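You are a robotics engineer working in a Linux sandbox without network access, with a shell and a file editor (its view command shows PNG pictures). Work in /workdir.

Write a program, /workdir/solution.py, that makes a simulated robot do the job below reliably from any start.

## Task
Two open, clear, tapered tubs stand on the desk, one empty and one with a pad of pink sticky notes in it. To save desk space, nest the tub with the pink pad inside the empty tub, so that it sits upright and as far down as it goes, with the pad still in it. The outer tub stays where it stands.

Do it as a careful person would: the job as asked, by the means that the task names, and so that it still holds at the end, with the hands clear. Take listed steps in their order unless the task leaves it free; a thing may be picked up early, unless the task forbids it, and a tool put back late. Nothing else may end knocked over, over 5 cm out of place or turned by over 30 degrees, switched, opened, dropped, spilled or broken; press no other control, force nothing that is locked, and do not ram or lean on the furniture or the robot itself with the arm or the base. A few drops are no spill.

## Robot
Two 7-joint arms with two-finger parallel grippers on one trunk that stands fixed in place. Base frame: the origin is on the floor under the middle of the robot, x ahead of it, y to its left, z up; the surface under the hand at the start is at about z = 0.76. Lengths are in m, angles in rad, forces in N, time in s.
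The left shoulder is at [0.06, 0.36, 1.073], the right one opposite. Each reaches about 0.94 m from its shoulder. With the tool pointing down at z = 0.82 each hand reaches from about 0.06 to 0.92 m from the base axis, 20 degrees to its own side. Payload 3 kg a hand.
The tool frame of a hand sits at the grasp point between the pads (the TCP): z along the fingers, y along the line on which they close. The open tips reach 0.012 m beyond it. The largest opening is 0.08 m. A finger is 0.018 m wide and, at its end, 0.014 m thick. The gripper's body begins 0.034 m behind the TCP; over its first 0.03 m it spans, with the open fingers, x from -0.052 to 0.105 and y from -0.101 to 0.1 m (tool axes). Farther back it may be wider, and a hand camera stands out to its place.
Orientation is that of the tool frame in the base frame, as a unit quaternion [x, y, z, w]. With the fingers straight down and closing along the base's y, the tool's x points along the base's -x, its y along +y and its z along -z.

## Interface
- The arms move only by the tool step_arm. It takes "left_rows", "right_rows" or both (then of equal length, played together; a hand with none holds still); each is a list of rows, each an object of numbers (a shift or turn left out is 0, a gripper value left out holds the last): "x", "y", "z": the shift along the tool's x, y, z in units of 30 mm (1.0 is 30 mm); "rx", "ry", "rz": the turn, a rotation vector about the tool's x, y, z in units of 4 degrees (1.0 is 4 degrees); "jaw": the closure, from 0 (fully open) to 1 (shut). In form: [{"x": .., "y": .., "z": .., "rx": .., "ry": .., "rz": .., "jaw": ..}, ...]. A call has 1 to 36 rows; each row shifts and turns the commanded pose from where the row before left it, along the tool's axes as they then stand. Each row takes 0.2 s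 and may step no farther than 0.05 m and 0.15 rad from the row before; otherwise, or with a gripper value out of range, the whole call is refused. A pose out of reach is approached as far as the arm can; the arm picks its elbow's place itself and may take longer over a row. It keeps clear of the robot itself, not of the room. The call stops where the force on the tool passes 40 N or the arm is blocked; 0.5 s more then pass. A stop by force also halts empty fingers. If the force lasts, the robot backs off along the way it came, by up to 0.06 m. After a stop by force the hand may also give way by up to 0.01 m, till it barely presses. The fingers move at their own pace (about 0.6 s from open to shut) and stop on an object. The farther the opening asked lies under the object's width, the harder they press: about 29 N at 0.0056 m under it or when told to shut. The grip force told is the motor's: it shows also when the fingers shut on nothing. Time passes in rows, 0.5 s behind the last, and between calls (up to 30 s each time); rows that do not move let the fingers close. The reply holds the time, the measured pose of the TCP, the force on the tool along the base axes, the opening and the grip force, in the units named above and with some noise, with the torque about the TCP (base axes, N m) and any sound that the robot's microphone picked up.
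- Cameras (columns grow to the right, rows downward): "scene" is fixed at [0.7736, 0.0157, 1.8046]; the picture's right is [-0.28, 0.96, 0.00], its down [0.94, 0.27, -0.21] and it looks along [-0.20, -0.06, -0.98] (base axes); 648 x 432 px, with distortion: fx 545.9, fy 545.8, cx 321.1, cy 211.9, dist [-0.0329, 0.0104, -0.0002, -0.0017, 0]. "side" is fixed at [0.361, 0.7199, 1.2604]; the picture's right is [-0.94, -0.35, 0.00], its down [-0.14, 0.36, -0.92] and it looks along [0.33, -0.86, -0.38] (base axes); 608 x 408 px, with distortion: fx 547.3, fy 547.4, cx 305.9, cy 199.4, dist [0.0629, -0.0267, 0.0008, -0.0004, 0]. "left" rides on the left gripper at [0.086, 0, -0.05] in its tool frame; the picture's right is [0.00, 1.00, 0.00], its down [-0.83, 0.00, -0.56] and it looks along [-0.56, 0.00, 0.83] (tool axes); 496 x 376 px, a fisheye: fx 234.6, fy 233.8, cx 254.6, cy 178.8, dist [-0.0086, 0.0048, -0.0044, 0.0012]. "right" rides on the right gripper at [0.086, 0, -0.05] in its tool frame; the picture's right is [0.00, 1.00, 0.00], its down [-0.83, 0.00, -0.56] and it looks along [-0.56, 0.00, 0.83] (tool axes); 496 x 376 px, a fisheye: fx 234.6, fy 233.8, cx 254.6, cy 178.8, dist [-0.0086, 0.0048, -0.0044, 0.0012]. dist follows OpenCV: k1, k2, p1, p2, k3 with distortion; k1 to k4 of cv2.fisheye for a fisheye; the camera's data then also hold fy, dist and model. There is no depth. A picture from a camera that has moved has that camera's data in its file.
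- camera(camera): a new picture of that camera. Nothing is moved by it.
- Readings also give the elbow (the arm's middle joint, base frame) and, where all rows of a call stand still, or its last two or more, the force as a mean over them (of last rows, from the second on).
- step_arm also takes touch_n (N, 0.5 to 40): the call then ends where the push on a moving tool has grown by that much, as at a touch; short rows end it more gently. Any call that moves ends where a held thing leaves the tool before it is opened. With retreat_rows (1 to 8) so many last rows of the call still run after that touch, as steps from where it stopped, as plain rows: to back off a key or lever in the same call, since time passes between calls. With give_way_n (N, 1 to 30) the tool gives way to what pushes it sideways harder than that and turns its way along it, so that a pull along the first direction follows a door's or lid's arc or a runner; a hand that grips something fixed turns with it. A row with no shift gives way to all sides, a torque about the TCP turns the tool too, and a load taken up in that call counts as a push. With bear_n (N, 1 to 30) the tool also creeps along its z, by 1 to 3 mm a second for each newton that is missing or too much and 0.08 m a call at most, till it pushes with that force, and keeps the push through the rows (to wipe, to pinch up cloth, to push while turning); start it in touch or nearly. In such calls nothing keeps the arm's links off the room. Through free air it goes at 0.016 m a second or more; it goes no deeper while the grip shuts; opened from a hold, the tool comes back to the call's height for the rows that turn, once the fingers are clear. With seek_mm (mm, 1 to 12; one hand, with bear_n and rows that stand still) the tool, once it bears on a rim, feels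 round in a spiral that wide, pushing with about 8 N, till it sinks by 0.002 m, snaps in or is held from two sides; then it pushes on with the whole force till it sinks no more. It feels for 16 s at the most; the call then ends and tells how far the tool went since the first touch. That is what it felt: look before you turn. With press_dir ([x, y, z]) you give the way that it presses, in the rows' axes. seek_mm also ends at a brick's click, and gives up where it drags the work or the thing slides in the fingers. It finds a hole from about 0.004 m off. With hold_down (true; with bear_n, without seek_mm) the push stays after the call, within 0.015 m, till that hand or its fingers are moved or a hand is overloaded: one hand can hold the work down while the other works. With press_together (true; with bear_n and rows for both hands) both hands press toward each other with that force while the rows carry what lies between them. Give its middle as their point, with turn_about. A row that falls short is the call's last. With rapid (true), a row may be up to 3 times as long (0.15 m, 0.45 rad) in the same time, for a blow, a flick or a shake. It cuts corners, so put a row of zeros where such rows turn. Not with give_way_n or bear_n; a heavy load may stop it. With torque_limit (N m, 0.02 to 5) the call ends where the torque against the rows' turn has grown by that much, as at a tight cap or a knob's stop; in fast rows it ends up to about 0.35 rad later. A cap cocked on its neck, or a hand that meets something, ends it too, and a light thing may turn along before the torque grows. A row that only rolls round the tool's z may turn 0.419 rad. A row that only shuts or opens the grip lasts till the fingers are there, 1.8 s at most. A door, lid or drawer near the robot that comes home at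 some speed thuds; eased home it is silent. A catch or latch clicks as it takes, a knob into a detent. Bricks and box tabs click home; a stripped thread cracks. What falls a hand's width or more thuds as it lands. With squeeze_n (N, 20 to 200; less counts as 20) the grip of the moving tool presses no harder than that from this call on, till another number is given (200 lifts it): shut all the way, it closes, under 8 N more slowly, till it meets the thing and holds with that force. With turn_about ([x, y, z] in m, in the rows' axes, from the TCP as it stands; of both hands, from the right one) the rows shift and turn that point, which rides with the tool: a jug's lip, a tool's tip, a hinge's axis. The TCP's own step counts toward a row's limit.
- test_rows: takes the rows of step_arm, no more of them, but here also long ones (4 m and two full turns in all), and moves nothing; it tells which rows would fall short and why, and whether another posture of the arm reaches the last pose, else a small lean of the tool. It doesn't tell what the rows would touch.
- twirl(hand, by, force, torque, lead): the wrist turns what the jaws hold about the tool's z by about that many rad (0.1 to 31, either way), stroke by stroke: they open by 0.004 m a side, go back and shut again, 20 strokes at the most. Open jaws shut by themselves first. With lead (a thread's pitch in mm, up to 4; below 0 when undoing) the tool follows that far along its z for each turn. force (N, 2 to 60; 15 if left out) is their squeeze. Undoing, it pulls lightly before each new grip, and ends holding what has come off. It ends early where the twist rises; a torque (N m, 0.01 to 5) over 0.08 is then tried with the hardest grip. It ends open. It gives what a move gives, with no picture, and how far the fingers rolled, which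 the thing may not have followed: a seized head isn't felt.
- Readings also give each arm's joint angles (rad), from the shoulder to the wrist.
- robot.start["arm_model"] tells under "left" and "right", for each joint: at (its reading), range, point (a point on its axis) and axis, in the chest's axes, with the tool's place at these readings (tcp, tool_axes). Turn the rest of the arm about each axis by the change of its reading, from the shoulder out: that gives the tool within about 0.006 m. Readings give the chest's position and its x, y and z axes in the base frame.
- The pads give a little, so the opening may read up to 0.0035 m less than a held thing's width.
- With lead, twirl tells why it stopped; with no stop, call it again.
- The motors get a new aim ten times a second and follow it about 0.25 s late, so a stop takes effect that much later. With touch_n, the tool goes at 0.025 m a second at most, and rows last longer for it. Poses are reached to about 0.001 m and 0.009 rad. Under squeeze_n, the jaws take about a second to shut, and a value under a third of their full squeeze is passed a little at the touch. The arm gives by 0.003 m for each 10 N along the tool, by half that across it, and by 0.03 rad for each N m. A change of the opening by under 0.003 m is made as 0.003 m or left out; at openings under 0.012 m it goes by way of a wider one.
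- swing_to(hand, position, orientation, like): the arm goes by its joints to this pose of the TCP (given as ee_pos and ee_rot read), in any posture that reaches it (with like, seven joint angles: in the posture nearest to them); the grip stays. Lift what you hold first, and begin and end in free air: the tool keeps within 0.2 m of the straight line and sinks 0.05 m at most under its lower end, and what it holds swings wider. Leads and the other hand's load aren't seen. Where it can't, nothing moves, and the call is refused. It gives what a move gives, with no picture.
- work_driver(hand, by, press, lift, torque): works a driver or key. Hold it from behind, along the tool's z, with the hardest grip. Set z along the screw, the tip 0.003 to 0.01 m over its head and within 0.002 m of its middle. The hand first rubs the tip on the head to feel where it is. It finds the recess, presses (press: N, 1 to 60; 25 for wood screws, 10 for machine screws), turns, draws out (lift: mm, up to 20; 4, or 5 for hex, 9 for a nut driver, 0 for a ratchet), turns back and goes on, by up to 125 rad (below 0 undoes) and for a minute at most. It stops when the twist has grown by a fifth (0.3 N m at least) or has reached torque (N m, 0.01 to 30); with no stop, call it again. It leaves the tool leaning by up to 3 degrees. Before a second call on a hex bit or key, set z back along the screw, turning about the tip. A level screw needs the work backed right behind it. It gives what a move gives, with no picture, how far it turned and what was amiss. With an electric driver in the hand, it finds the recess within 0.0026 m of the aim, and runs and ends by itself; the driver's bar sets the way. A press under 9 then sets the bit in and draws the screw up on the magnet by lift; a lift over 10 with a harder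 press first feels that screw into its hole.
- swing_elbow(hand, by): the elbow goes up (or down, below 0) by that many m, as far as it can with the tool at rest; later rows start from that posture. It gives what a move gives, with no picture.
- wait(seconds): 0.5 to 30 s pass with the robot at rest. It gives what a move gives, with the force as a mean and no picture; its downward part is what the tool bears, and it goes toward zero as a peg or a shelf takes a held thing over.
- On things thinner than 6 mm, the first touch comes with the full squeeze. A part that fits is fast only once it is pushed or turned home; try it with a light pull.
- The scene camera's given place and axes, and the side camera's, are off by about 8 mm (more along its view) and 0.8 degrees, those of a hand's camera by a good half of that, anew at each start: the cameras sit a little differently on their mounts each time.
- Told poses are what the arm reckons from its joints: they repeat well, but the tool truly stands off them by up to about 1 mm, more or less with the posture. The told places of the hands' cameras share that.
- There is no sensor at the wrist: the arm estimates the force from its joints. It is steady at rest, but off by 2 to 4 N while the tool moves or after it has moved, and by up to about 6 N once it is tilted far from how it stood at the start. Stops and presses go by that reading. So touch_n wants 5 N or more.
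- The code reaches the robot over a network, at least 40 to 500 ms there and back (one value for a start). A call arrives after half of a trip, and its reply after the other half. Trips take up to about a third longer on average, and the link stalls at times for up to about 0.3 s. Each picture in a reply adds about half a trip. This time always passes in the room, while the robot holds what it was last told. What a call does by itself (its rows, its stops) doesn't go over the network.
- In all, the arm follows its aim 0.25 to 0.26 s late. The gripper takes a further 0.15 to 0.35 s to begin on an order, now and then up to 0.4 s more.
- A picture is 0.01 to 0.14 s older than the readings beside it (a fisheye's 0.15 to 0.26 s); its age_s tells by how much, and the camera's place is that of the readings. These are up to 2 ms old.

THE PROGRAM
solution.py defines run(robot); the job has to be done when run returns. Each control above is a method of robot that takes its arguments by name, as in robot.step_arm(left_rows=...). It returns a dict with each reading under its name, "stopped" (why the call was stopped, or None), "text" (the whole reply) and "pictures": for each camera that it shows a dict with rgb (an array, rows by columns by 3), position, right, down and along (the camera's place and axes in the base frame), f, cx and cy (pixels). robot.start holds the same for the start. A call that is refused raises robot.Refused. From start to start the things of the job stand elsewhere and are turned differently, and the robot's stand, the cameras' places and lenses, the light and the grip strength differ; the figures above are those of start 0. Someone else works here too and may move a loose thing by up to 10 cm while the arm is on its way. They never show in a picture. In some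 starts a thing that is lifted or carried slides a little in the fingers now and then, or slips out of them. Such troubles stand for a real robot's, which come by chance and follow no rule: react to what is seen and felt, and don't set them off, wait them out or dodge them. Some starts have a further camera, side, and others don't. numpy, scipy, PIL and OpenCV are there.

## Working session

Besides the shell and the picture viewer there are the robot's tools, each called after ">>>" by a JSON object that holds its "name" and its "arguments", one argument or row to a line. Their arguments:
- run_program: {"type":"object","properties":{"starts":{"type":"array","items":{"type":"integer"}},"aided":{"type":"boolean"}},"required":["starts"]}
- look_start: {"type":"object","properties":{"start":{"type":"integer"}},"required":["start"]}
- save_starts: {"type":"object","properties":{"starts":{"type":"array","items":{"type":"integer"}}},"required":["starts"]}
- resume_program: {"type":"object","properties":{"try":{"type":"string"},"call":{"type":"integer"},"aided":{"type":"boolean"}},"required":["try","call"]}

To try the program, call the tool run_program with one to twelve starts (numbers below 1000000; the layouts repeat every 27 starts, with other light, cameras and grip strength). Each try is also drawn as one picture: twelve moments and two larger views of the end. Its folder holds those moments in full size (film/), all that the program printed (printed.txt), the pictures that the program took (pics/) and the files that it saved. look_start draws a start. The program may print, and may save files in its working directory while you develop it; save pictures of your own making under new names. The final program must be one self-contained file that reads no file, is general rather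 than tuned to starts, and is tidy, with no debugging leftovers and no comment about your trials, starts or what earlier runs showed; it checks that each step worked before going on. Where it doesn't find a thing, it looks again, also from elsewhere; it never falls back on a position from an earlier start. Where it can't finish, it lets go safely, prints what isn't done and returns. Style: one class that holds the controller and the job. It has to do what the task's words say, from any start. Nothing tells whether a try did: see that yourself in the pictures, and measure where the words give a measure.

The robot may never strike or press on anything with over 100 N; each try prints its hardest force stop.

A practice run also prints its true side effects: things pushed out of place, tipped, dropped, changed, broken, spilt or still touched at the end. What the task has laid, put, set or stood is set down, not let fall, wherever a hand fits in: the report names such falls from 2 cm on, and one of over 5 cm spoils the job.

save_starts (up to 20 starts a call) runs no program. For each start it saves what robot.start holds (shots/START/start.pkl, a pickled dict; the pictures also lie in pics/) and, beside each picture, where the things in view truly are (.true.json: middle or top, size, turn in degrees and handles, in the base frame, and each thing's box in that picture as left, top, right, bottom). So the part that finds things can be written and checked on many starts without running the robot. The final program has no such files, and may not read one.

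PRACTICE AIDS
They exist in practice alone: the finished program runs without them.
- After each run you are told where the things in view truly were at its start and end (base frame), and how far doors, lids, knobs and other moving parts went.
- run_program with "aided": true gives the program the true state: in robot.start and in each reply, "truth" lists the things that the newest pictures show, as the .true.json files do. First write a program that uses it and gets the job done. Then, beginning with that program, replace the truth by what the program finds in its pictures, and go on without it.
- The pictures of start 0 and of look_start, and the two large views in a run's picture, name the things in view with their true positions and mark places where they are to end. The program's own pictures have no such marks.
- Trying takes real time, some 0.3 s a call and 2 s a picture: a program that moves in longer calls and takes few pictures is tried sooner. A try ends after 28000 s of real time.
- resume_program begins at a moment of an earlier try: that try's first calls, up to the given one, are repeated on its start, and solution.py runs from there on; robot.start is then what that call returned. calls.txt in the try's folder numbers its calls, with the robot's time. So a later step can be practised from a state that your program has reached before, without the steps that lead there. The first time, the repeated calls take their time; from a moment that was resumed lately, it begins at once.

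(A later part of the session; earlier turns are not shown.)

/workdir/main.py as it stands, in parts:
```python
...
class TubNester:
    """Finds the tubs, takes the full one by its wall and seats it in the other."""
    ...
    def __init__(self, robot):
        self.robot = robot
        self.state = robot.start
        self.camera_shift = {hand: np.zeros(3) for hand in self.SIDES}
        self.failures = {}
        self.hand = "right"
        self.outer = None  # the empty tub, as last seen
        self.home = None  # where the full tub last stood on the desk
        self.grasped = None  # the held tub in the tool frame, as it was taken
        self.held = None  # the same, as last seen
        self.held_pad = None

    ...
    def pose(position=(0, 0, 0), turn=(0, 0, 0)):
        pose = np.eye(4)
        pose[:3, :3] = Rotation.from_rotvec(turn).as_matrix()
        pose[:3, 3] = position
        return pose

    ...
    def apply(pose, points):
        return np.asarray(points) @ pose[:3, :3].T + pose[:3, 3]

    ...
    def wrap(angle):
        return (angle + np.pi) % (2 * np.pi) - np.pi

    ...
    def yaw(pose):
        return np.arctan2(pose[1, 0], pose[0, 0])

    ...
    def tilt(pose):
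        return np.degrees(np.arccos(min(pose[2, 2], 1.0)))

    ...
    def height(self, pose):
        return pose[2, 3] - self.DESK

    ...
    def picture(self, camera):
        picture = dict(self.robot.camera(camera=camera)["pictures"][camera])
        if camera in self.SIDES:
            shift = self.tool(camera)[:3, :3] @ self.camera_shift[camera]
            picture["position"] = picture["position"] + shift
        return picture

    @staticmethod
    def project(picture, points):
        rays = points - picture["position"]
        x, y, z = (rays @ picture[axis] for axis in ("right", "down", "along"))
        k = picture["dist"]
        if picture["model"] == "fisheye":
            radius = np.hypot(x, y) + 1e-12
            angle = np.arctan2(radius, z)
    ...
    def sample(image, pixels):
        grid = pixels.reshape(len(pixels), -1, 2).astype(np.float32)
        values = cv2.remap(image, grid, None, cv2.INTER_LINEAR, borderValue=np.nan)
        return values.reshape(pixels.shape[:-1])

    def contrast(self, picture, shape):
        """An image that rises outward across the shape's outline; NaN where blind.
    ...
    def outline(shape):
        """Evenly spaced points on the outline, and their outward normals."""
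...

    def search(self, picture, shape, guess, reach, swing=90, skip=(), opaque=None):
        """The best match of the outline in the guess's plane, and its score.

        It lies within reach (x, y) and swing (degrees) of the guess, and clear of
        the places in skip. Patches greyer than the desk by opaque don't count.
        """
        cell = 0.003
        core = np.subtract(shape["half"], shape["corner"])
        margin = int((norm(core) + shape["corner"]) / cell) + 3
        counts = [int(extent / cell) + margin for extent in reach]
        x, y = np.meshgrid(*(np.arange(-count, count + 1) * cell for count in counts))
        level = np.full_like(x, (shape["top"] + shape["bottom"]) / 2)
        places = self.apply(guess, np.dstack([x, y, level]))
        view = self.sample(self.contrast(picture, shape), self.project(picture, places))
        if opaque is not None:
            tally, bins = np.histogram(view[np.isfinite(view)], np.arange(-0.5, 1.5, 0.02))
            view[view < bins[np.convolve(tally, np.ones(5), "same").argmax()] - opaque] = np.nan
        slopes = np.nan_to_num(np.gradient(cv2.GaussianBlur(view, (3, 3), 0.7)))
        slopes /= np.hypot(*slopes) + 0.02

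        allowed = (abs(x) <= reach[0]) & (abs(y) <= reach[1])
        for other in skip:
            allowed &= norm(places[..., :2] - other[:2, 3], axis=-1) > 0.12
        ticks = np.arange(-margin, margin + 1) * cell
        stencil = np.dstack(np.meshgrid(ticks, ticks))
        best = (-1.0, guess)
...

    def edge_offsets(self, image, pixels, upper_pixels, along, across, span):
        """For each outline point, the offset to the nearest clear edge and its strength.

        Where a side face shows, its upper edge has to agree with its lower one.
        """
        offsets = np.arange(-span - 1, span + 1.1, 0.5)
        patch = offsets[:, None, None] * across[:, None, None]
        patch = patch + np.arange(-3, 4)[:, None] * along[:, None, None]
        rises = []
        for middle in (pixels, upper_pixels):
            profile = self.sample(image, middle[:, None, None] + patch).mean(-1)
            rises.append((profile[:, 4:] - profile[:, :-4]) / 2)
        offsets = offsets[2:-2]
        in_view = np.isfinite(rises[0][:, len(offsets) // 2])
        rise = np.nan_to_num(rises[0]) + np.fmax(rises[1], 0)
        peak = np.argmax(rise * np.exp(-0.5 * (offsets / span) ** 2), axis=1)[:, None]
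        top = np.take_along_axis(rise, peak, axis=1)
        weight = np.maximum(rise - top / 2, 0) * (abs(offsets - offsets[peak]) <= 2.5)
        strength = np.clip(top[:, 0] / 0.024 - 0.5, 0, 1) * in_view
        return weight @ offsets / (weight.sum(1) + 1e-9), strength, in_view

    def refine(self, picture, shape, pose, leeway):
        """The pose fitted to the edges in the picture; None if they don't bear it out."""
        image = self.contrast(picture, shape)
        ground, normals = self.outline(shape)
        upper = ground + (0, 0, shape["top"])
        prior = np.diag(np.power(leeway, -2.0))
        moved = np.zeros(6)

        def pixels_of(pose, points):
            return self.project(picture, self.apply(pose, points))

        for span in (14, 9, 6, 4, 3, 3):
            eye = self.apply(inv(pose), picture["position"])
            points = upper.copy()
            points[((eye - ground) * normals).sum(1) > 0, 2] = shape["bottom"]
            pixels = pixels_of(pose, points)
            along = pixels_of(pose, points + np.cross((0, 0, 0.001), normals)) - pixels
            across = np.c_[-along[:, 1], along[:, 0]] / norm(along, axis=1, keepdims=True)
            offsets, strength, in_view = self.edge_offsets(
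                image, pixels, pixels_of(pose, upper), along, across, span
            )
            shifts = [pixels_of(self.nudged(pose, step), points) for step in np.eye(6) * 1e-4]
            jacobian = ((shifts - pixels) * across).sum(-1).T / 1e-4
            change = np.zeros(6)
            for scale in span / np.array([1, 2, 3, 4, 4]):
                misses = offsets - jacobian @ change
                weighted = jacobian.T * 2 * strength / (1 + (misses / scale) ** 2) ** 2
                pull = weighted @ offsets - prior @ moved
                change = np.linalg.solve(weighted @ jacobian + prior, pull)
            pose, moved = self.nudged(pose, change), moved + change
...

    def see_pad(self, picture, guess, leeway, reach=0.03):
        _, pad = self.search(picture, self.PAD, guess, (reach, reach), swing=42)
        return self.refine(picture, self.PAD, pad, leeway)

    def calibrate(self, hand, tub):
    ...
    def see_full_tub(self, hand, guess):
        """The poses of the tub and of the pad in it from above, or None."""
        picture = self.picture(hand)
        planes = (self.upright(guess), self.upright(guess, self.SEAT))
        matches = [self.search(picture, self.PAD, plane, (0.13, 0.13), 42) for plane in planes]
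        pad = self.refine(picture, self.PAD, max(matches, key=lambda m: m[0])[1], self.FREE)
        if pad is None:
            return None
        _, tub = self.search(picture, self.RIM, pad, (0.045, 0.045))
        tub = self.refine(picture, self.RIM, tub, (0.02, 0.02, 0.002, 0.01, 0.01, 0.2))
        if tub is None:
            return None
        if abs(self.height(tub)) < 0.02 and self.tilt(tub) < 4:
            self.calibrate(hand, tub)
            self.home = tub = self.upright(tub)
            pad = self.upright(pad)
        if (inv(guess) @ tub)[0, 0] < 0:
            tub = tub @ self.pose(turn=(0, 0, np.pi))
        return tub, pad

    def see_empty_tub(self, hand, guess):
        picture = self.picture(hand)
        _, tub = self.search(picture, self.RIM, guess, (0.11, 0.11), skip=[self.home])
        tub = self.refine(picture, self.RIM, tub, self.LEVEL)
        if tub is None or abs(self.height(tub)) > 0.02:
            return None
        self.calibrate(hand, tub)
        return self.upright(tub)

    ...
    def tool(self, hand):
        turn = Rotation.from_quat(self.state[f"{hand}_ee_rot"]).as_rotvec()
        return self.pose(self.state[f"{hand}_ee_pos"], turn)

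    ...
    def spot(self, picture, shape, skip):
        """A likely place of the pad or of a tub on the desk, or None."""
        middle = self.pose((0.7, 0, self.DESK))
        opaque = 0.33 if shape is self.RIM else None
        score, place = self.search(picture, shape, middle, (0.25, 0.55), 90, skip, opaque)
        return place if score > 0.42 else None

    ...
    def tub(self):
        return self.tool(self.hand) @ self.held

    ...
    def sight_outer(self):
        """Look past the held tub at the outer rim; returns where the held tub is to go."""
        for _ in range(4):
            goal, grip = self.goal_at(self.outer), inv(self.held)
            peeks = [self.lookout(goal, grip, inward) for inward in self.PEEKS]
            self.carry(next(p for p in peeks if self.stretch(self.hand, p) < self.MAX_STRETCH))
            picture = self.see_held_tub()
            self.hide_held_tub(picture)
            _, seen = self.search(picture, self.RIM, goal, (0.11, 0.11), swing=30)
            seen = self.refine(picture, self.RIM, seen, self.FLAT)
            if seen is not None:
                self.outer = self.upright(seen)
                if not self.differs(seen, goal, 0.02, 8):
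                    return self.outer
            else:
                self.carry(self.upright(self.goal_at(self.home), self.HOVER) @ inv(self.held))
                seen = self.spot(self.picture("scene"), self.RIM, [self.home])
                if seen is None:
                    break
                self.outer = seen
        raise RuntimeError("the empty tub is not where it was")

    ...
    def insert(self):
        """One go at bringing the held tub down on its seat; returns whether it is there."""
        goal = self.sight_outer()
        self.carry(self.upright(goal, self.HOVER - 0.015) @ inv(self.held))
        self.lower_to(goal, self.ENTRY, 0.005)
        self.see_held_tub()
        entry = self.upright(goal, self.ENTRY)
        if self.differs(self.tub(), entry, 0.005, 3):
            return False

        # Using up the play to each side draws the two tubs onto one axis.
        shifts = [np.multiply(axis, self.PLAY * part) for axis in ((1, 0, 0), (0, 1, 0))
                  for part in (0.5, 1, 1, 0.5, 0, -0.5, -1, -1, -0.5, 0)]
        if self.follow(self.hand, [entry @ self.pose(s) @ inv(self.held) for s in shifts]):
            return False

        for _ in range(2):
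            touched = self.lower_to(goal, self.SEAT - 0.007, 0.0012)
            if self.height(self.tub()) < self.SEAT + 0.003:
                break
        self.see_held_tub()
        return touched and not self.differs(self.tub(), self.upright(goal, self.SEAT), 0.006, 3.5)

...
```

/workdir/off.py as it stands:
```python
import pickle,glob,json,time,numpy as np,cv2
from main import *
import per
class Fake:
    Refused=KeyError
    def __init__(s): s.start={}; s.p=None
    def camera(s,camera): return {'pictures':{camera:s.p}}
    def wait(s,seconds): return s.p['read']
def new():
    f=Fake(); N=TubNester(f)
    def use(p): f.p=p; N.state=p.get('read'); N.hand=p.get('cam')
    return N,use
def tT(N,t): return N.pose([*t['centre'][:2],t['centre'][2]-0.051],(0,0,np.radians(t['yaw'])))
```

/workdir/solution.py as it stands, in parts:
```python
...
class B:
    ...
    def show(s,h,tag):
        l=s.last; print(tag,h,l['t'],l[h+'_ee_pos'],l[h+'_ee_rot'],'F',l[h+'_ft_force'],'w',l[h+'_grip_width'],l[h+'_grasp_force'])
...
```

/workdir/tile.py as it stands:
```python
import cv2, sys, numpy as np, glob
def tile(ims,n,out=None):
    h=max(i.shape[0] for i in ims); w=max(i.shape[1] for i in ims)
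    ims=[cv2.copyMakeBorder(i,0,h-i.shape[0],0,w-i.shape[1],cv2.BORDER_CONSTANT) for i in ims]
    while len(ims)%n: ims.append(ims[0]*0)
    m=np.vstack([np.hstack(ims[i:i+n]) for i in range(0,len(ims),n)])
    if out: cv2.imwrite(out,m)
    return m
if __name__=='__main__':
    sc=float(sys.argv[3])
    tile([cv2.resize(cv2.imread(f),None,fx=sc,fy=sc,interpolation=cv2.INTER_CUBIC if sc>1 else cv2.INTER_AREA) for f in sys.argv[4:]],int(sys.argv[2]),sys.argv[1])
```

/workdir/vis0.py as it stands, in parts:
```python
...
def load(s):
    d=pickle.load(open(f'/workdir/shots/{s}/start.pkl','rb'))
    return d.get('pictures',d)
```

```bash
cd /workdir; cat > t8.py <<'E'
from off import *
from tile import tile
N,use=new(); ims=[]
for name,tag in(('011_start1','mid'),('011_start1','lift2'),('011_start34','after'),('010_start33','over'),('011_start8','after')):
    L=pickle.load(open(f'runs/{name}/log.pkl','rb')); p=[p for p in L if p['tag']==tag and p['cam']!='scene'][0]; use(p)
    t=[t for t in p['truth'] if t['name']=='sticky notes'][0]; g=N.pose([*t['centre'][:2],t['centre'][2]-0.009],(0,0,np.radians(t['yaw'])))
    pad=N.see_pad(p,g,N.FREE); q,n=N.outline(N.PAD); c=N.project(p,pad[None,:3,3])[0].astype(int); r=75 if tag!='after' else 50; s=150/r
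    f=-N.contrast(p,N.PAD); im=cv2.applyColorMap(np.clip((np.nan_to_num(f)+0.06)/0.4*255,0,255).astype(np.uint8),cv2.COLORMAP_VIRIDIS)
    for src in(cv2.cvtColor(p['rgb'],cv2.COLOR_RGB2BGR),im):
        a=cv2.resize(src[c[1]-r:c[1]+r,c[0]-r:c[0]+r],None,fx=s,fy=s,interpolation=cv2.INTER_CUBIC)
        for z,col in((0.004,(0,0,255)),(0.014,(255,255,255))):
            for u in N.project(p,N.apply(pad,q+[0,0,z])): cv2.circle(a,tuple(np.round(((u-c+r+0.5)*s-0.5)*8).astype(int)),6,col,-1,cv2.LINE_AA,3)
        ims.append(a)
a=tile(ims[0::2]+ims[1::2],5); b=tile([cv2.imread(f) for f in('v/pkt1.png','v/pk34.png','v/pkt8.png')],3)
cv2.imwrite('v/a.png',np.vstack([a[:,:1488],b]))
E
python t8.py
```

```text
(no output)
```

View /workdir/v/a.png

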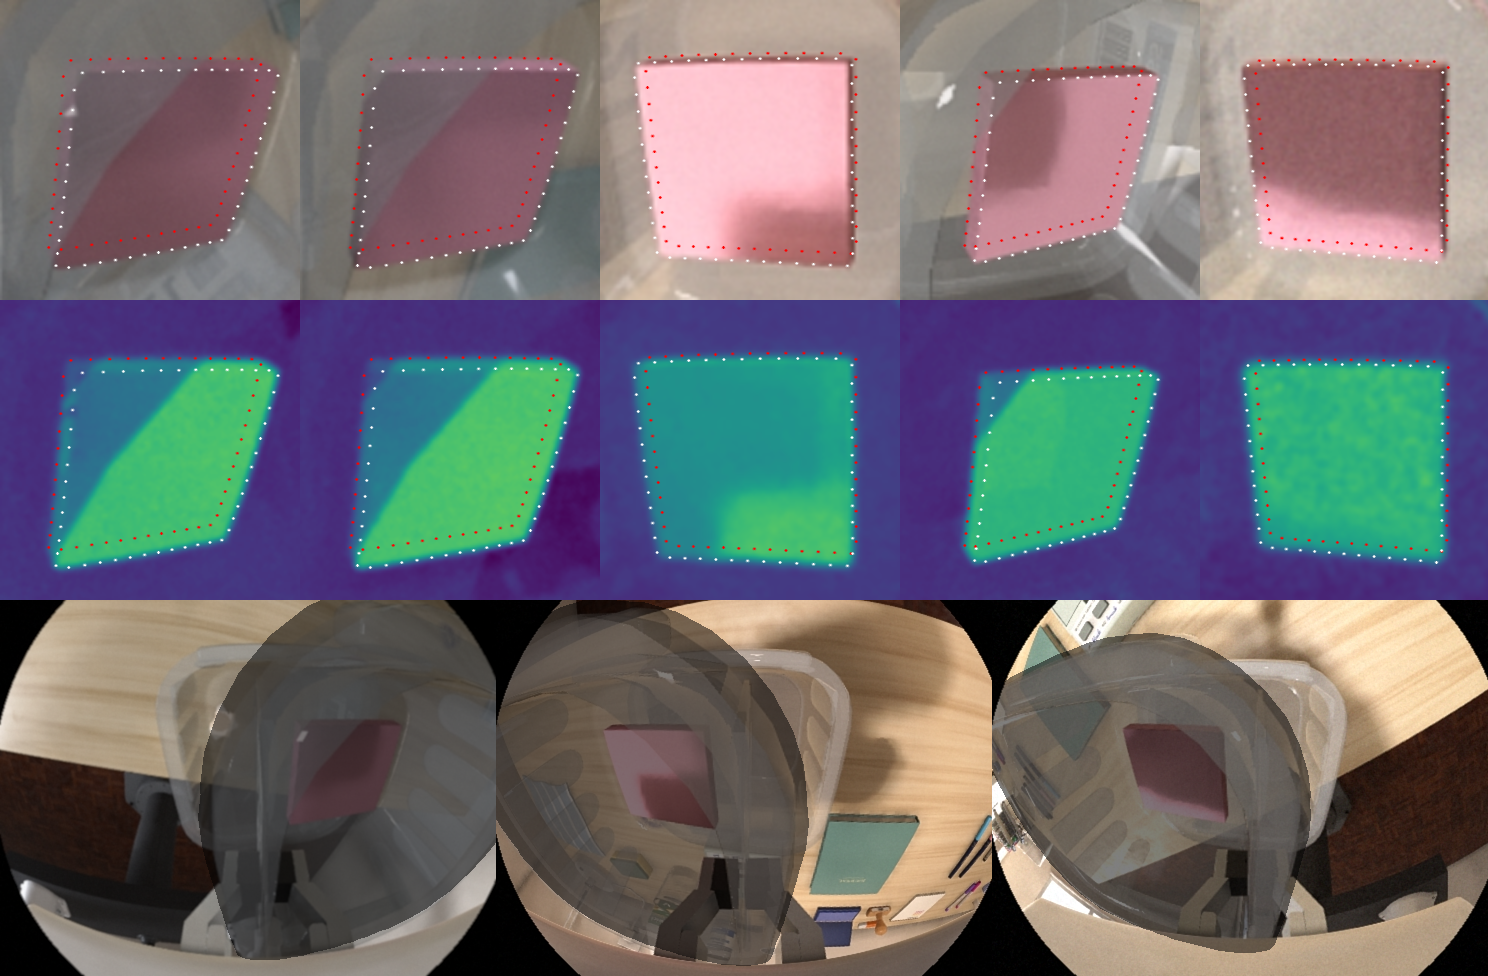

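```bash
cd /workdir; python - <<'E'
s=open('main.py').read()
a=s.index('    def edge_offsets'); b=s.index('    def refine')
s=s[:a]+'''    def edge_offsets(self, image, pixels, along, across, span):
        """For each outline point: the offset to the edge, its strength, and if it is in view."""
        offsets = np.arange(-span - 1, span + 1.1, 0.5)
        patch = pixels[:, None, None] + offsets[:, None, None] * across[:, None, None]
        profile = self.sample(image, patch + np.arange(-3, 4)[:, None] * along[:, None, None])
        profile = profile.mean(-1)
        rise, offsets = (profile[:, 4:] - profile[:, :-4]) / 2, offsets[2:-2]
        in_view = np.isfinite(rise[:, len(offsets) // 2])
        rise = np.nan_to_num(rise)
        peak = np.argmax(rise * np.exp(-0.5 * (offsets / span) ** 2), axis=1)[:, None]
        top = np.take_along_axis(rise, peak, axis=1)
        weight = np.maximum(rise - top / 2, 0) * (abs(offsets - offsets[peak]) <= 2.5)
        strength = np.clip(top[:, 0] / 0.012 - 0.5, 0, 1) * in_view
        return weight @ offsets / (weight.sum(1) + 1e-9), strength, in_view

'''+s[b:]
s=s.replace('''        upper = ground + (0, 0, shape["top"])
''','')
s=s.replace('''            points = upper.copy()
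            points[((eye - ground) * normals).sum(1) > 0, 2] = shape["bottom"]
''','''            side_shows = ((eye - ground) * normals).sum(1) > 0
            points = np.c_[ground[:, :2], np.where(side_shows, shape["bottom"], shape["top"])]
''')
s=s.replace('''self.edge_offsets(
                image, pixels, pixels_of(pose, upper), along, across, span
            )''','self.edge_offsets(image, pixels, along, across, span)')
s=s.replace('[0] > 3\n','[0] > 2\n')
open('main.py','w').write(s)
E
python t7.py | grep -v -e lift1 -e mid -e half
```

```text
010_start12 A [  0.6  -3.5   0.0   0.0   0.0] shift [ 0.  -0.6 -3.7] O [  1.3  -0.3   0.0   0.0   0.0] 0.6
   pre2 [-0.6 -1.1]   open [-0.4 -1. ]   shut [-1.1 -0.8]
   over  [ -0.2  -1.9  -3.3  -0.2  -0.7] 6
010_start13 A [ -0.4   5.6   0.0   0.3   0.0] shift [-0.  -0.5  2.9] O [  0.6   4.3   0.0   0.2   0.0] 0.9
   pre2 [0.3 0.4]   open [0.1 0.4]   shut [0.6 0.4]
   lift2 [ -1.4   5.4  -2.0   0.2   1.0] 1
   over  [ -1.8   5.6  -0.8  -0.1   0.3] 1
010_start24 A [  2.8  -4.8   0.0  -0.7   0.0] shift [ 0.  -0.6  3.7] O [  2.7  -6.0  -0.0  -1.0   0.0] 0.9
   pre2 [0.7 0.1]   open [ 1.2 -0.5]   shut [ 0.9 -0.3]
   lift2 [  2.6  -5.0  -2.8  -1.2   0.2] 1
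   over  [  2.5  -5.7  -1.0  -1.2   0.3] 1
010_start28 A [  0.6   2.6  -0.0  -0.2   0.0] shift [ 0.  -0.4  2.4] O [  0.3   0.3  -0.0  -0.4   0.0] 2.3
   pre2 [0.1 0. ]   open [-0.4 -0.4]   shut [ 0.3 -0.1]
   lift2 [ -0.7   2.1  -0.7  -0.6   0.1] 6
   over  [  0.9   1.5  -0.5  -0.4  -0.1] 6
010_start33 A [  0.6  -0.3  -0.0  -0.3   0.0] shift [ 0.   0.8 -4.7] O [ -1.5   1.0   0.0  -0.0   0.0] 0.7
   pre2 [ 0.6 -1.2]   open [ 1.2 -1.9]   shut [ 0.7 -2.1]
   lift2 [  0.2  -2.9  -1.0  -0.1  -0.3] 9
   over  [  0.7  -2.4  -0.7  -0.2   0.7] 8
011_start1 A [  4.2   5.5   0.0   0.4   0.0] shift [-0.  -0.7  4.2] O [  3.8   4.1  -0.0  -0.1   0.0] 0.8
   pre2 [-0.  -0.5]   open [-0.3 -1.5]   shut [-1.1 -1.3]
   lift2 [  4.3   5.8  -2.6   0.4  -0.3] 1
   peek  [  5.2   5.4  -1.6   0.3  -0.6] 1   O 0.23 [  2.9   4.1  -0.1  -0.2   0.0]
   over  [  5.6   5.3  -1.7   0.3  -0.5] 1
   down  [  4.7   5.1  -1.9   0.4  -0.4] 1
   after [  3.3   3.3   0.9   0.2  -0.5] 1 (np.float64(0.0709), np.float64(0.0654), np.float64(0.7))
011_start2 A [  0.7   1.0  -0.0  -0.4   0.0] shift [ 0.  -1.   6.5] O [  0.3   1.2   0.0  -0.0   0.0] 0.3
   pre2 [-0.1 -0. ]   open [-0.1 -0.7]   shut [-0.5 -0.8]
   lift2 [  0.8   1.2  -2.2  -0.6   0.9] 0
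   peek  [  1.0   0.9  -2.8  -0.3   0.1] 0   O 0.24 [ -0.3  -0.5   0.1  -1.3   0.0]
   over  [  0.6   1.6  -2.0  -1.0   0.2] 0
   down  [  0.2   0.3  -3.6  -0.7   1.6] 0
   after [ -0.6   0.7  -2.1  -0.3   1.3] 0 (np.float64(0.0679), np.float64(0.0659), np.float64(1.2))
011_start34 A [ -0.6  -3.4   0.0  -0.2   0.0] shift [-0.   0.4  2.5] O [  0.2  -3.2   0.0  -0.6   0.0] 0.7
   pre2 [0.6 0.9]   open [0.9 1.1]   shut [4.8 0.5]
   lift2 [ -0.1  -6.8  -0.8   0.3   0.4] 0
   peek  [  0.2  -6.7  -1.0  -0.1   1.2] 0   O 0.29 [-81.3  96.1  -0.4   2.3   0.1]
   over  [  0.5  -7.7  -1.1  -0.1   1.1] 0
   down  [  0.0  -6.8  -2.3  -0.0   1.5] 0
   after [ -0.6  -4.5  -0.8  -0.4   1.8] 0 (np.float64(0.0693), np.float64(0.0705), np.float64(3.3))
   after2 [ -0.6  -2.0  -3.9  -0.0   1.4] 0 (np.float64(0.0661), np.float64(0.063), np.float64(1.4))
011_start8 A [ -8.7   0.5   0.0   0.5   0.0] shift [ 0.  -1.4 -9.1] O [-10.7   3.1   0.0   0.4   0.0] 0.4
   pre2 [-0.1 -1.4]   open [ 0.7 -1.4]   shut [ 0.9 -1.3]
   lift2 [ -9.0   0.3  -4.2   0.8  -0.1] 2
   peek  [-11.0   1.1  -5.1   0.6   1.5] 2   O 0.26 [ -9.2   2.5   0.2   1.3   0.0]
   over  [-10.7   1.1  -3.6   0.6   1.3] 2
   down  [-10.5   1.8  -4.5   0.5   0.2] 2
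   after [-11.6   2.7  -2.1   0.4   0.4] 2 (np.float64(0.0679), np.float64(0.0627), np.float64(3.6))
   after2 [ -9.8  -0.2  -4.4  -0.0  -0.3] 2 (np.float64(0.0656), np.float64(0.0599), np.float64(2.6))
```

```bash
cd /workdir; python - <<'E'
s=open('main.py').read()
def rep(a,b,n=1):
    global s
    assert s.count(a)>=1,a
    s=s.replace(a,b)
rep('''        self.failures = {}
''','''        self.desk_tone = {}
        self.failures = {}
''')
rep('''            picture["position"] = picture["position"] + shift
        return picture
''','''            picture["position"] = picture["position"] + shift
        if camera not in self.desk_tone:
            x, y = np.meshgrid(np.arange(0.55, 1.0, 0.005), np.arange(-0.6, 0.6, 0.005))
            pixels = self.project(picture, np.dstack([x, y, np.full_like(x, self.DESK)]))
            tones = self.sample(self.contrast(picture, self.RIM), pixels)
            tally, bins = np.histogram(tones[np.isfinite(tones)], np.arange(-0.5, 1.5, 0.02))
            self.desk_tone[camera] = bins[np.convolve(tally, np.ones(5), "same").argmax()]
        picture["desk_tone"] = self.desk_tone[camera]
        return picture
''')
rep('''        if opaque is not None:
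            tally, bins = np.histogram(view[np.isfinite(view)], np.arange(-0.5, 1.5, 0.02))
            view[view < bins[np.convolve(tally, np.ones(5), "same").argmax()] - opaque] = np.nan
''','''        if clear:
            view[view < picture["desk_tone"] - 0.33] = np.nan
''')
rep('skip=(), opaque=None)','skip=(), clear=False)')
rep("Patches greyer than the desk by opaque don't count.","With clear, only what the desk shows through counts.")
rep('''        opaque = 0.33 if shape is self.RIM else None
''','')
rep('90, skip, opaque)','90, skip, shape is self.RIM)')
rep('(0.11, 0.11), skip=[self.home])','(0.11, 0.11), skip=[self.home], clear=True)')
rep('(0.11, 0.11), swing=30)','(0.11, 0.11), swing=30, clear=True)')
rep('def refine(self, picture, shape, pose, leeway):','def refine(self, picture, shape, pose, leeway, tops_only=False):')
rep('''            shifts = [pixels_of''','''            if tops_only:
                strength, in_view = strength * ~side_shows, in_view & ~side_shows
            shifts = [pixels_of''')
rep('''    def see_pad(self, picture, guess, leeway, reach=0.03):
        _, pad = self.search(picture, self.PAD, guess, (reach, reach), swing=42)
        return self.refine(picture, self.PAD, pad, leeway)
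''','''    def see_pad(self, picture, guess, leeway):
        """The pad near the guess. On the desk its side faces lie in deep shade."""
        _, pad = self.search(picture, self.PAD, guess, (0.03, 0.03), swing=42)
        return self.refine(picture, self.PAD, pad, leeway, tops_only=leeway is self.FLAT)
''')
rep('(0.02, 0.02, 0.002, 0.01, 0.01, 0.2)','(0.02, 0.02, 0.004, 0.03, 0.03, 0.2)')
rep('self.SEAT - 0.007','self.SEAT - 0.009')
open('main.py','w').write(s)
E
python t7.py | grep -e start -e pre2 -e peek -e after | cut -c1-150
cat > dev.py <<'E'


import pickle, builtins, traceback
_f = open("log.txt", "w")
def log(*a): builtins.print(*a, file=_f, flush=True)
_print = print
def print(*a): _print(*a); log("PRINT", *a)
def fm(v): return '[' + ' '.join(f'{x:.1f}' for x in v) + ']'
class Spy:
    def __init__(s, r): s.r = r; s.start = r.start; s.Refused = r.Refused; s.truth = r.start.get('truth'); s.pics = []; s.N = None
    def __getattr__(s, n):
        def call(**kw):
            o = getattr(s.r, n)(**kw); s.truth = o.get('truth') or s.truth
            if n == 'camera':
                import inspect
                p = dict(o['pictures'][kw['camera']]); p.update(cam=kw['camera'], truth=o.get('truth'), tag='/'.join(f.function for f in inspect.stack()[2:5] if f.function not in ('call', 'wrapped')),
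                    read={k: v for k, v in s.N.state.items() if k not in ('pictures', 'truth', 'arm_model')}, shift={k: v.copy() for k, v in s.N.camera_shift.items()}, held=s.N.held, grasped=s.N.grasped, held_pad=s.N.held_pad)
                s.pics.append(p)
            elif o.get('stopped'): log('   stop', o['t'], o['stopped'][:90])
            return o
        return call
def run(robot):
    spy = Spy(robot); N = spy.N = TubNester(spy)
    def tubs():
        if not spy.truth: return []
        return [t for t in spy.truth if t['name'] == 'storage box']
    def err(T):
        if T is None: return 'None'
        c = N.apply(T, [0, 0, 0.051]); s = f'z{N.height(T)*1e3:.1f} tilt{N.tilt(T):.1f}'
        if not tubs(): return fm(c * 1e3) + s
        t = min(tubs(), key=lambda t: norm(c - t['centre']))
        ax = N.tool(N.hand)[:3, 0].copy(); ax[2] = 0; ax /= norm(ax); ax = np.array([ax, np.cross([0, 0, -1], ax), [0, 0, 1]])
        return f"err{fm(ax @ (c - t['centre']) * 1e3)} yaw{np.degrees(N.wrap(2 * (N.yaw(T) - np.radians(t['yaw']))) / 2):.1f} {s}/{t['tilt']}"
    def world(): return ' '.join(f"({t['centre'][0]*1e3:.0f},{t['centre'][1]*1e3:.0f},{t['centre'][2]*1e3:.0f},{t['yaw']:.0f},{t['tilt']})" for t in sorted(tubs(), key=lambda t: (t['centre'][2], t['centre'][1])))
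    def hook(name, show):
        f = getattr(N, name)
        def wrapped(*a, **k):
            r = f(*a, **k); log(f"{N.state['t']:.0f}", name, show(r)); return r
        setattr(N, name, wrapped)
    w = lambda: f" w{N.state[N.hand + '_grip_width']*1e3:.1f}"
    hook('see_full_tub', lambda r: (err(r and r[0]) + (f' pad z{N.height(r[1])*1e3:.1f} t{N.tilt(r[1]):.1f} ' if r else '') + world()))
    hook('see_empty_tub', err); hook('sight_outer', lambda r: err(r) + ' ' + world())
    hook('see_held_tub', lambda r: err(N.tub()) + w())
    hook('lower_to', lambda r: f'{r} z{N.height(N.tub())*1e3:.1f} ' + world())
    hook('insert', str); hook('choose_grip', lambda r: r and (r[0], r[1], round(r[2][1, 3], 2))); hook('recover', lambda r: world())
    try: N.run()
    except Exception: log(traceback.format_exc()); raise
    finally:
        log('END', N.state['t'], world()); pickle.dump(spy.pics, open('log.pkl', 'wb'))
E
cat main.py dev.py > solution.py
```

```text
010_start12 A [  0.7  -3.3   0.0   0.0   0.0] shift [ 0.  -0.6 -3.5] O [  1.3  -0.3   0.0   0.0   0.0] 0.5
   pre2 [-1.  -1.5]   open [-1.8 -2.4]   shut [-3.  -2.7]
010_start13 A [ -0.3   5.5   0.0   0.3   0.0] shift [-0.  -0.5  3. ] O [  0.6   4.3   0.0   0.2   0.0] 0.8
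   pre2 [-0.2  0.9]   open [-0.6  0.9]   shut [0.1 0.8]
010_start24 A [  2.8  -4.8  -0.0  -0.7   0.0] shift [ 0.  -0.6  3.7] O [  2.7  -6.0   0.0  -1.0   0.0] 0.9
   pre2 [0.2 0.2]   open [-0.2  0.4]   shut [-0.5  0.5]
010_start28 A [  0.7   2.6   0.0  -0.2   0.0] shift [ 0.  -0.4  2.4] O [  0.3   0.3   0.0  -0.4   0.0] 2.3
   pre2 [-0.2 -0.2]   open [-0.5 -0.9]   shut [ 0.  -0.5]
010_start33 A [  0.4  -0.0   0.0  -0.3   0.0] shift [ 0.   0.8 -4.9] O [ -1.5   1.0   0.0  -0.0   0.0] 0.9
   pre2 [ 0.1 -0.8]   open [ 0.3 -1.3]   shut [-0.4 -1.4]
011_start1 A [  4.2   5.7   0.0   0.4   0.0] shift [-0.  -0.7  4.1] O [  3.8   4.1   0.0  -0.1   0.0] 0.9
   pre2 [-0.5 -0.5]   open [-1.2 -0.6]   shut [-2.  -0.4]
   peek  [  5.3   5.6  -1.5   0.3  -0.6] 1   O 0.23 [  2.9   4.1  -0.0  -0.2   0.0]
   after [  3.3   3.2   1.1   0.2  -0.3] 1 (np.float64(0.0712), np.float64(0.0655), np.float64(0.7))
011_start2 A [  0.6   1.2   0.0  -0.4   0.0] shift [ 0.  -1.   6.5] O [  0.3   1.2   0.0  -0.0   0.0] 0.2
   pre2 [-0.8  0.7]   open [-1.1  0.5]   shut [-1.6  0.5]
   peek  [  1.0   1.0  -2.7  -0.3   0.1] 0   O 0.24 [ -0.4  -0.6   0.1  -1.4   0.0]
   after [  0.2   0.7  -0.1  -0.4   0.4] 0 (np.float64(0.0699), np.float64(0.0659), np.float64(1.2))
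011_start34 A [ -0.5  -3.1   0.0  -0.2   0.0] shift [-0.   0.4  2.7] O [  0.2  -3.2  -0.0  -0.6   0.0] 0.5
   pre2 [0.5 0.9]   open [-0.2 -0.3]   shut [ 1.1 -0.8]
   peek  [  0.3  -3.7  -1.3  -0.1   1.2] 0   O 0.29 [-81.2  95.9  -0.4   2.4   0.0]
   after [ -0.5  -3.5   0.7  -0.6   0.4] 0 (np.float64(0.0707), np.float64(0.0703), np.float64(3.3))
   after2 [ -0.2  -1.4  -4.3  -0.0   1.6] 0 (np.float64(0.0657), np.float64(0.0628), np.float64(1.4))
011_start8 A [ -7.6   1.2   0.0   0.4   0.0] shift [ 0.  -1.2 -8. ] O [-10.7   3.1   0.0   0.4   0.0] 1.6
   pre2 [-2.  -3.5]   open [-2.9 -5.5]   shut [-2.9 -5.2]
   peek  [-10.1   2.1  -6.3   0.5   1.5] 2   O 0.25 [ -9.0   2.2   0.1   1.2   0.0]
   after [-10.9   2.9  -2.2   0.3   0.2] 2 (np.float64(0.0678), np.float64(0.0616), np.float64(3.6))
   after2 [-10.8   1.1  -7.9  -0.3  -0.5] 2 (np.float64(0.0622), np.float64(0.0588), np.float64(2.6))
```

>>> {"name": "run_program", "arguments": {
  "starts": [0,3],
  "aided": true
}}

```text
start 0: the program ran to its end; ended at 71 s after 38 calls; force stops 0; side effects: none; picture: runs/013_start0/film.png
truly, at the start (base frame, m): storage box middle [0.75, 0.2, 0.811], turned -90.0 degrees; storage box middle [0.697, -0.165, 0.811], turned 45.0 degrees; sticky notes middle [0.75, 0.2, 0.769], turned -90.0 degrees
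truly, at the end (base frame, m): storage box middle [0.695, -0.167, 0.881], turned -135.0 degrees; storage box middle [0.695, -0.166, 0.811], turned 45.0 degrees
truly, parts that move: journal cover turns from 0 (shut) to 184 (open) degrees: -0 at the start, -0 to -0 on the way, -0 at the end; brush label key slides from 0 (shut) to 3 (open) mm: -0 at the start, -0 to -0 on the way, -0 at the end; black label key slides from 0 (shut) to 3 (open) mm: -0 at the start, -0 to -0 on the way, -0 at the end; felt label key slides from 0 (shut) to 3 (open) mm: -0 at the start, -0 to -0 on the way, -0 at the end; label printer power switch slides from 0 (shut) to 14 (open) mm: 0 at the start, 0 to 0 on the way, 0 at the end; label printer lid turns from 0 (shut) to 105 (open) degrees: -0 at the start, -0 to -0 on the way, -0 at the end
Done: the tub with the pad sits upright and fully down in the other.

start 3: the program ran to its end; ended at 95 s after 51 calls; force stops 0; side effects: none; picture: runs/013_start3/film.png
truly, at the start (base frame, m): storage box middle [0.75, 0.1, 0.811], turned -90.0 degrees; storage box middle [0.74, -0.338, 0.811], turned -80.0 degrees
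truly, at the end (base frame, m): storage box middle [0.741, -0.338, 0.881], turned -79.0 degrees; storage box middle [0.741, -0.338, 0.811], turned -79.0 degrees; sticky notes middle [0.741, -0.339, 0.839], turned -79.0 degrees
truly, parts that move: journal cover turns from 0 (shut) to 184 (open) degrees: -0 at the start, -0 to -0 on the way, -0 at the end; felt label key slides from 0 (shut) to 3 (open) mm: -0 at the start, -0 to -0 on the way, -0 at the end; brush label key slides from 0 (shut) to 3 (open) mm: -0 at the start, -0 to -0 on the way, -0 at the end; black label key slides from 0 (shut) to 3 (open) mm: -0 at the start, -0 to -0 on the way, -0 at the end; label printer power switch slides from 0 (shut) to 14 (open) mm: 0 at the start, 0 to 0 on the way, 0 at the end; label printer lid turns from 0 (shut) to 105 (open) degrees: -0 at the start, -0 to -0 on the way, -0 at the end
Not done: the tubs are not nested, because the tub with the pad was not found.
```

```bash
cd /workdir; cat runs/013_start0/log.txt runs/013_start3/log.txt
```

```text
6 see_full_tub err[1.0 1.1 0.0] yaw0.5 z0.0 tilt0.0/0 pad z0.0 t0.0 (697,-165,811,45,0) (750,200,811,-90,0)
14 see_empty_tub err[-4.9 2.8 -0.0] yaw0.3 z0.0 tilt0.0/0
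14 choose_grip ('left', -1, np.float64(-0.07))
22 see_full_tub err[5.1 3.0 0.0] yaw0.4 z0.0 tilt0.0/0 pad z0.0 t0.0 (697,-165,811,45,0) (750,200,811,-90,0)
36 see_held_tub err[4.3 2.3 -1.8] yaw0.4 z132.2 tilt0.7/1 w2.9
42 see_held_tub err[5.0 2.8 -2.2] yaw-0.3 z134.8 tilt0.6/0 w2.9
42 sight_outer err[2.2 1.5 -0.0] yaw-0.4 z0.0 tilt0.0/0 (697,-165,811,45,0) (754,-191,948,-134,0)
48 lower_to False z85.1 (697,-165,811,45,0) (695,-165,898,-135,0)
49 see_held_tub err[4.7 2.2 -1.7] yaw-0.3 z85.3 tilt0.4/0 w2.9
   stop 57.4 stopped in row 17 (left hand): the force on the tool changed by as much as was asked; the 
57 lower_to True z68.6 (695,-166,811,45,0) (695,-166,881,-135,1)
59 see_held_tub err[4.5 2.2 -2.5] yaw-0.3 z68.5 tilt0.1/1 w2.9
59 insert True
63 see_full_tub err[6.5 0.2 1.8] yaw-0.3 z71.8 tilt1.6/1 pad z67.0 t0.1 (695,-166,811,45,0) (695,-167,881,-135,1)
PRINT Done: the tub with the pad sits upright and fully down in the other.
END 71.0 (695,-166,811,45,0) (695,-167,881,-135,1)
6 see_full_tub err[-0.0 -9.6 0.0] yaw-0.2 z0.0 tilt0.0/0 pad z0.0 t0.0 (740,-338,811,-80,0) (750,100,811,-90,0)
14 see_empty_tub err[-2.5 0.6 0.0] yaw0.5 z0.0 tilt0.0/0
14 choose_grip ('right', 1, np.float64(-0.07))
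20 see_full_tub err[-0.4 0.8 -0.0] yaw0.3 z0.0 tilt0.0/0 pad z0.0 t0.0 (740,-338,811,-80,0) (750,100,811,-90,0)
35 see_held_tub err[0.3 0.9 -3.9] yaw-0.7 z129.1 tilt0.5/1 w3.3
42 see_held_tub err[-0.7 0.4 -5.2] yaw-0.6 z133.8 tilt1.8/1 w3.3
42 sight_outer err[-0.5 0.3 0.0] yaw1.3 z0.0 tilt0.0/0 (740,-338,811,-80,0) (825,-342,950,-79,1)
46 lower_to False z84.9 (740,-338,811,-80,0) (740,-337,901,-78,2)
47 see_held_tub err[-0.0 0.8 -5.7] yaw-0.3 z84.3 tilt0.5/2 w3.3
   stop 57.1 stopped in row 21 (right hand): the force on the tool changed by as much as was asked; the
57 lower_to True z64.1 (741,-338,811,-79,0) (741,-338,881,-79,1)
59 see_held_tub err[-0.1 1.0 -5.0] yaw0.0 z65.0 tilt0.3/1 w3.3
59 insert True
64 see_full_tub None(741,-338,811,-79,0) (741,-338,881,-79,1)
70 see_full_tub None(741,-338,811,-79,0) (741,-338,881,-79,1)
PRINT Not done: the tubs are not nested, because the tub with the pad was not found.
END 94.5 (741,-338,811,-79,0) (741,-338,881,-79,1)
```

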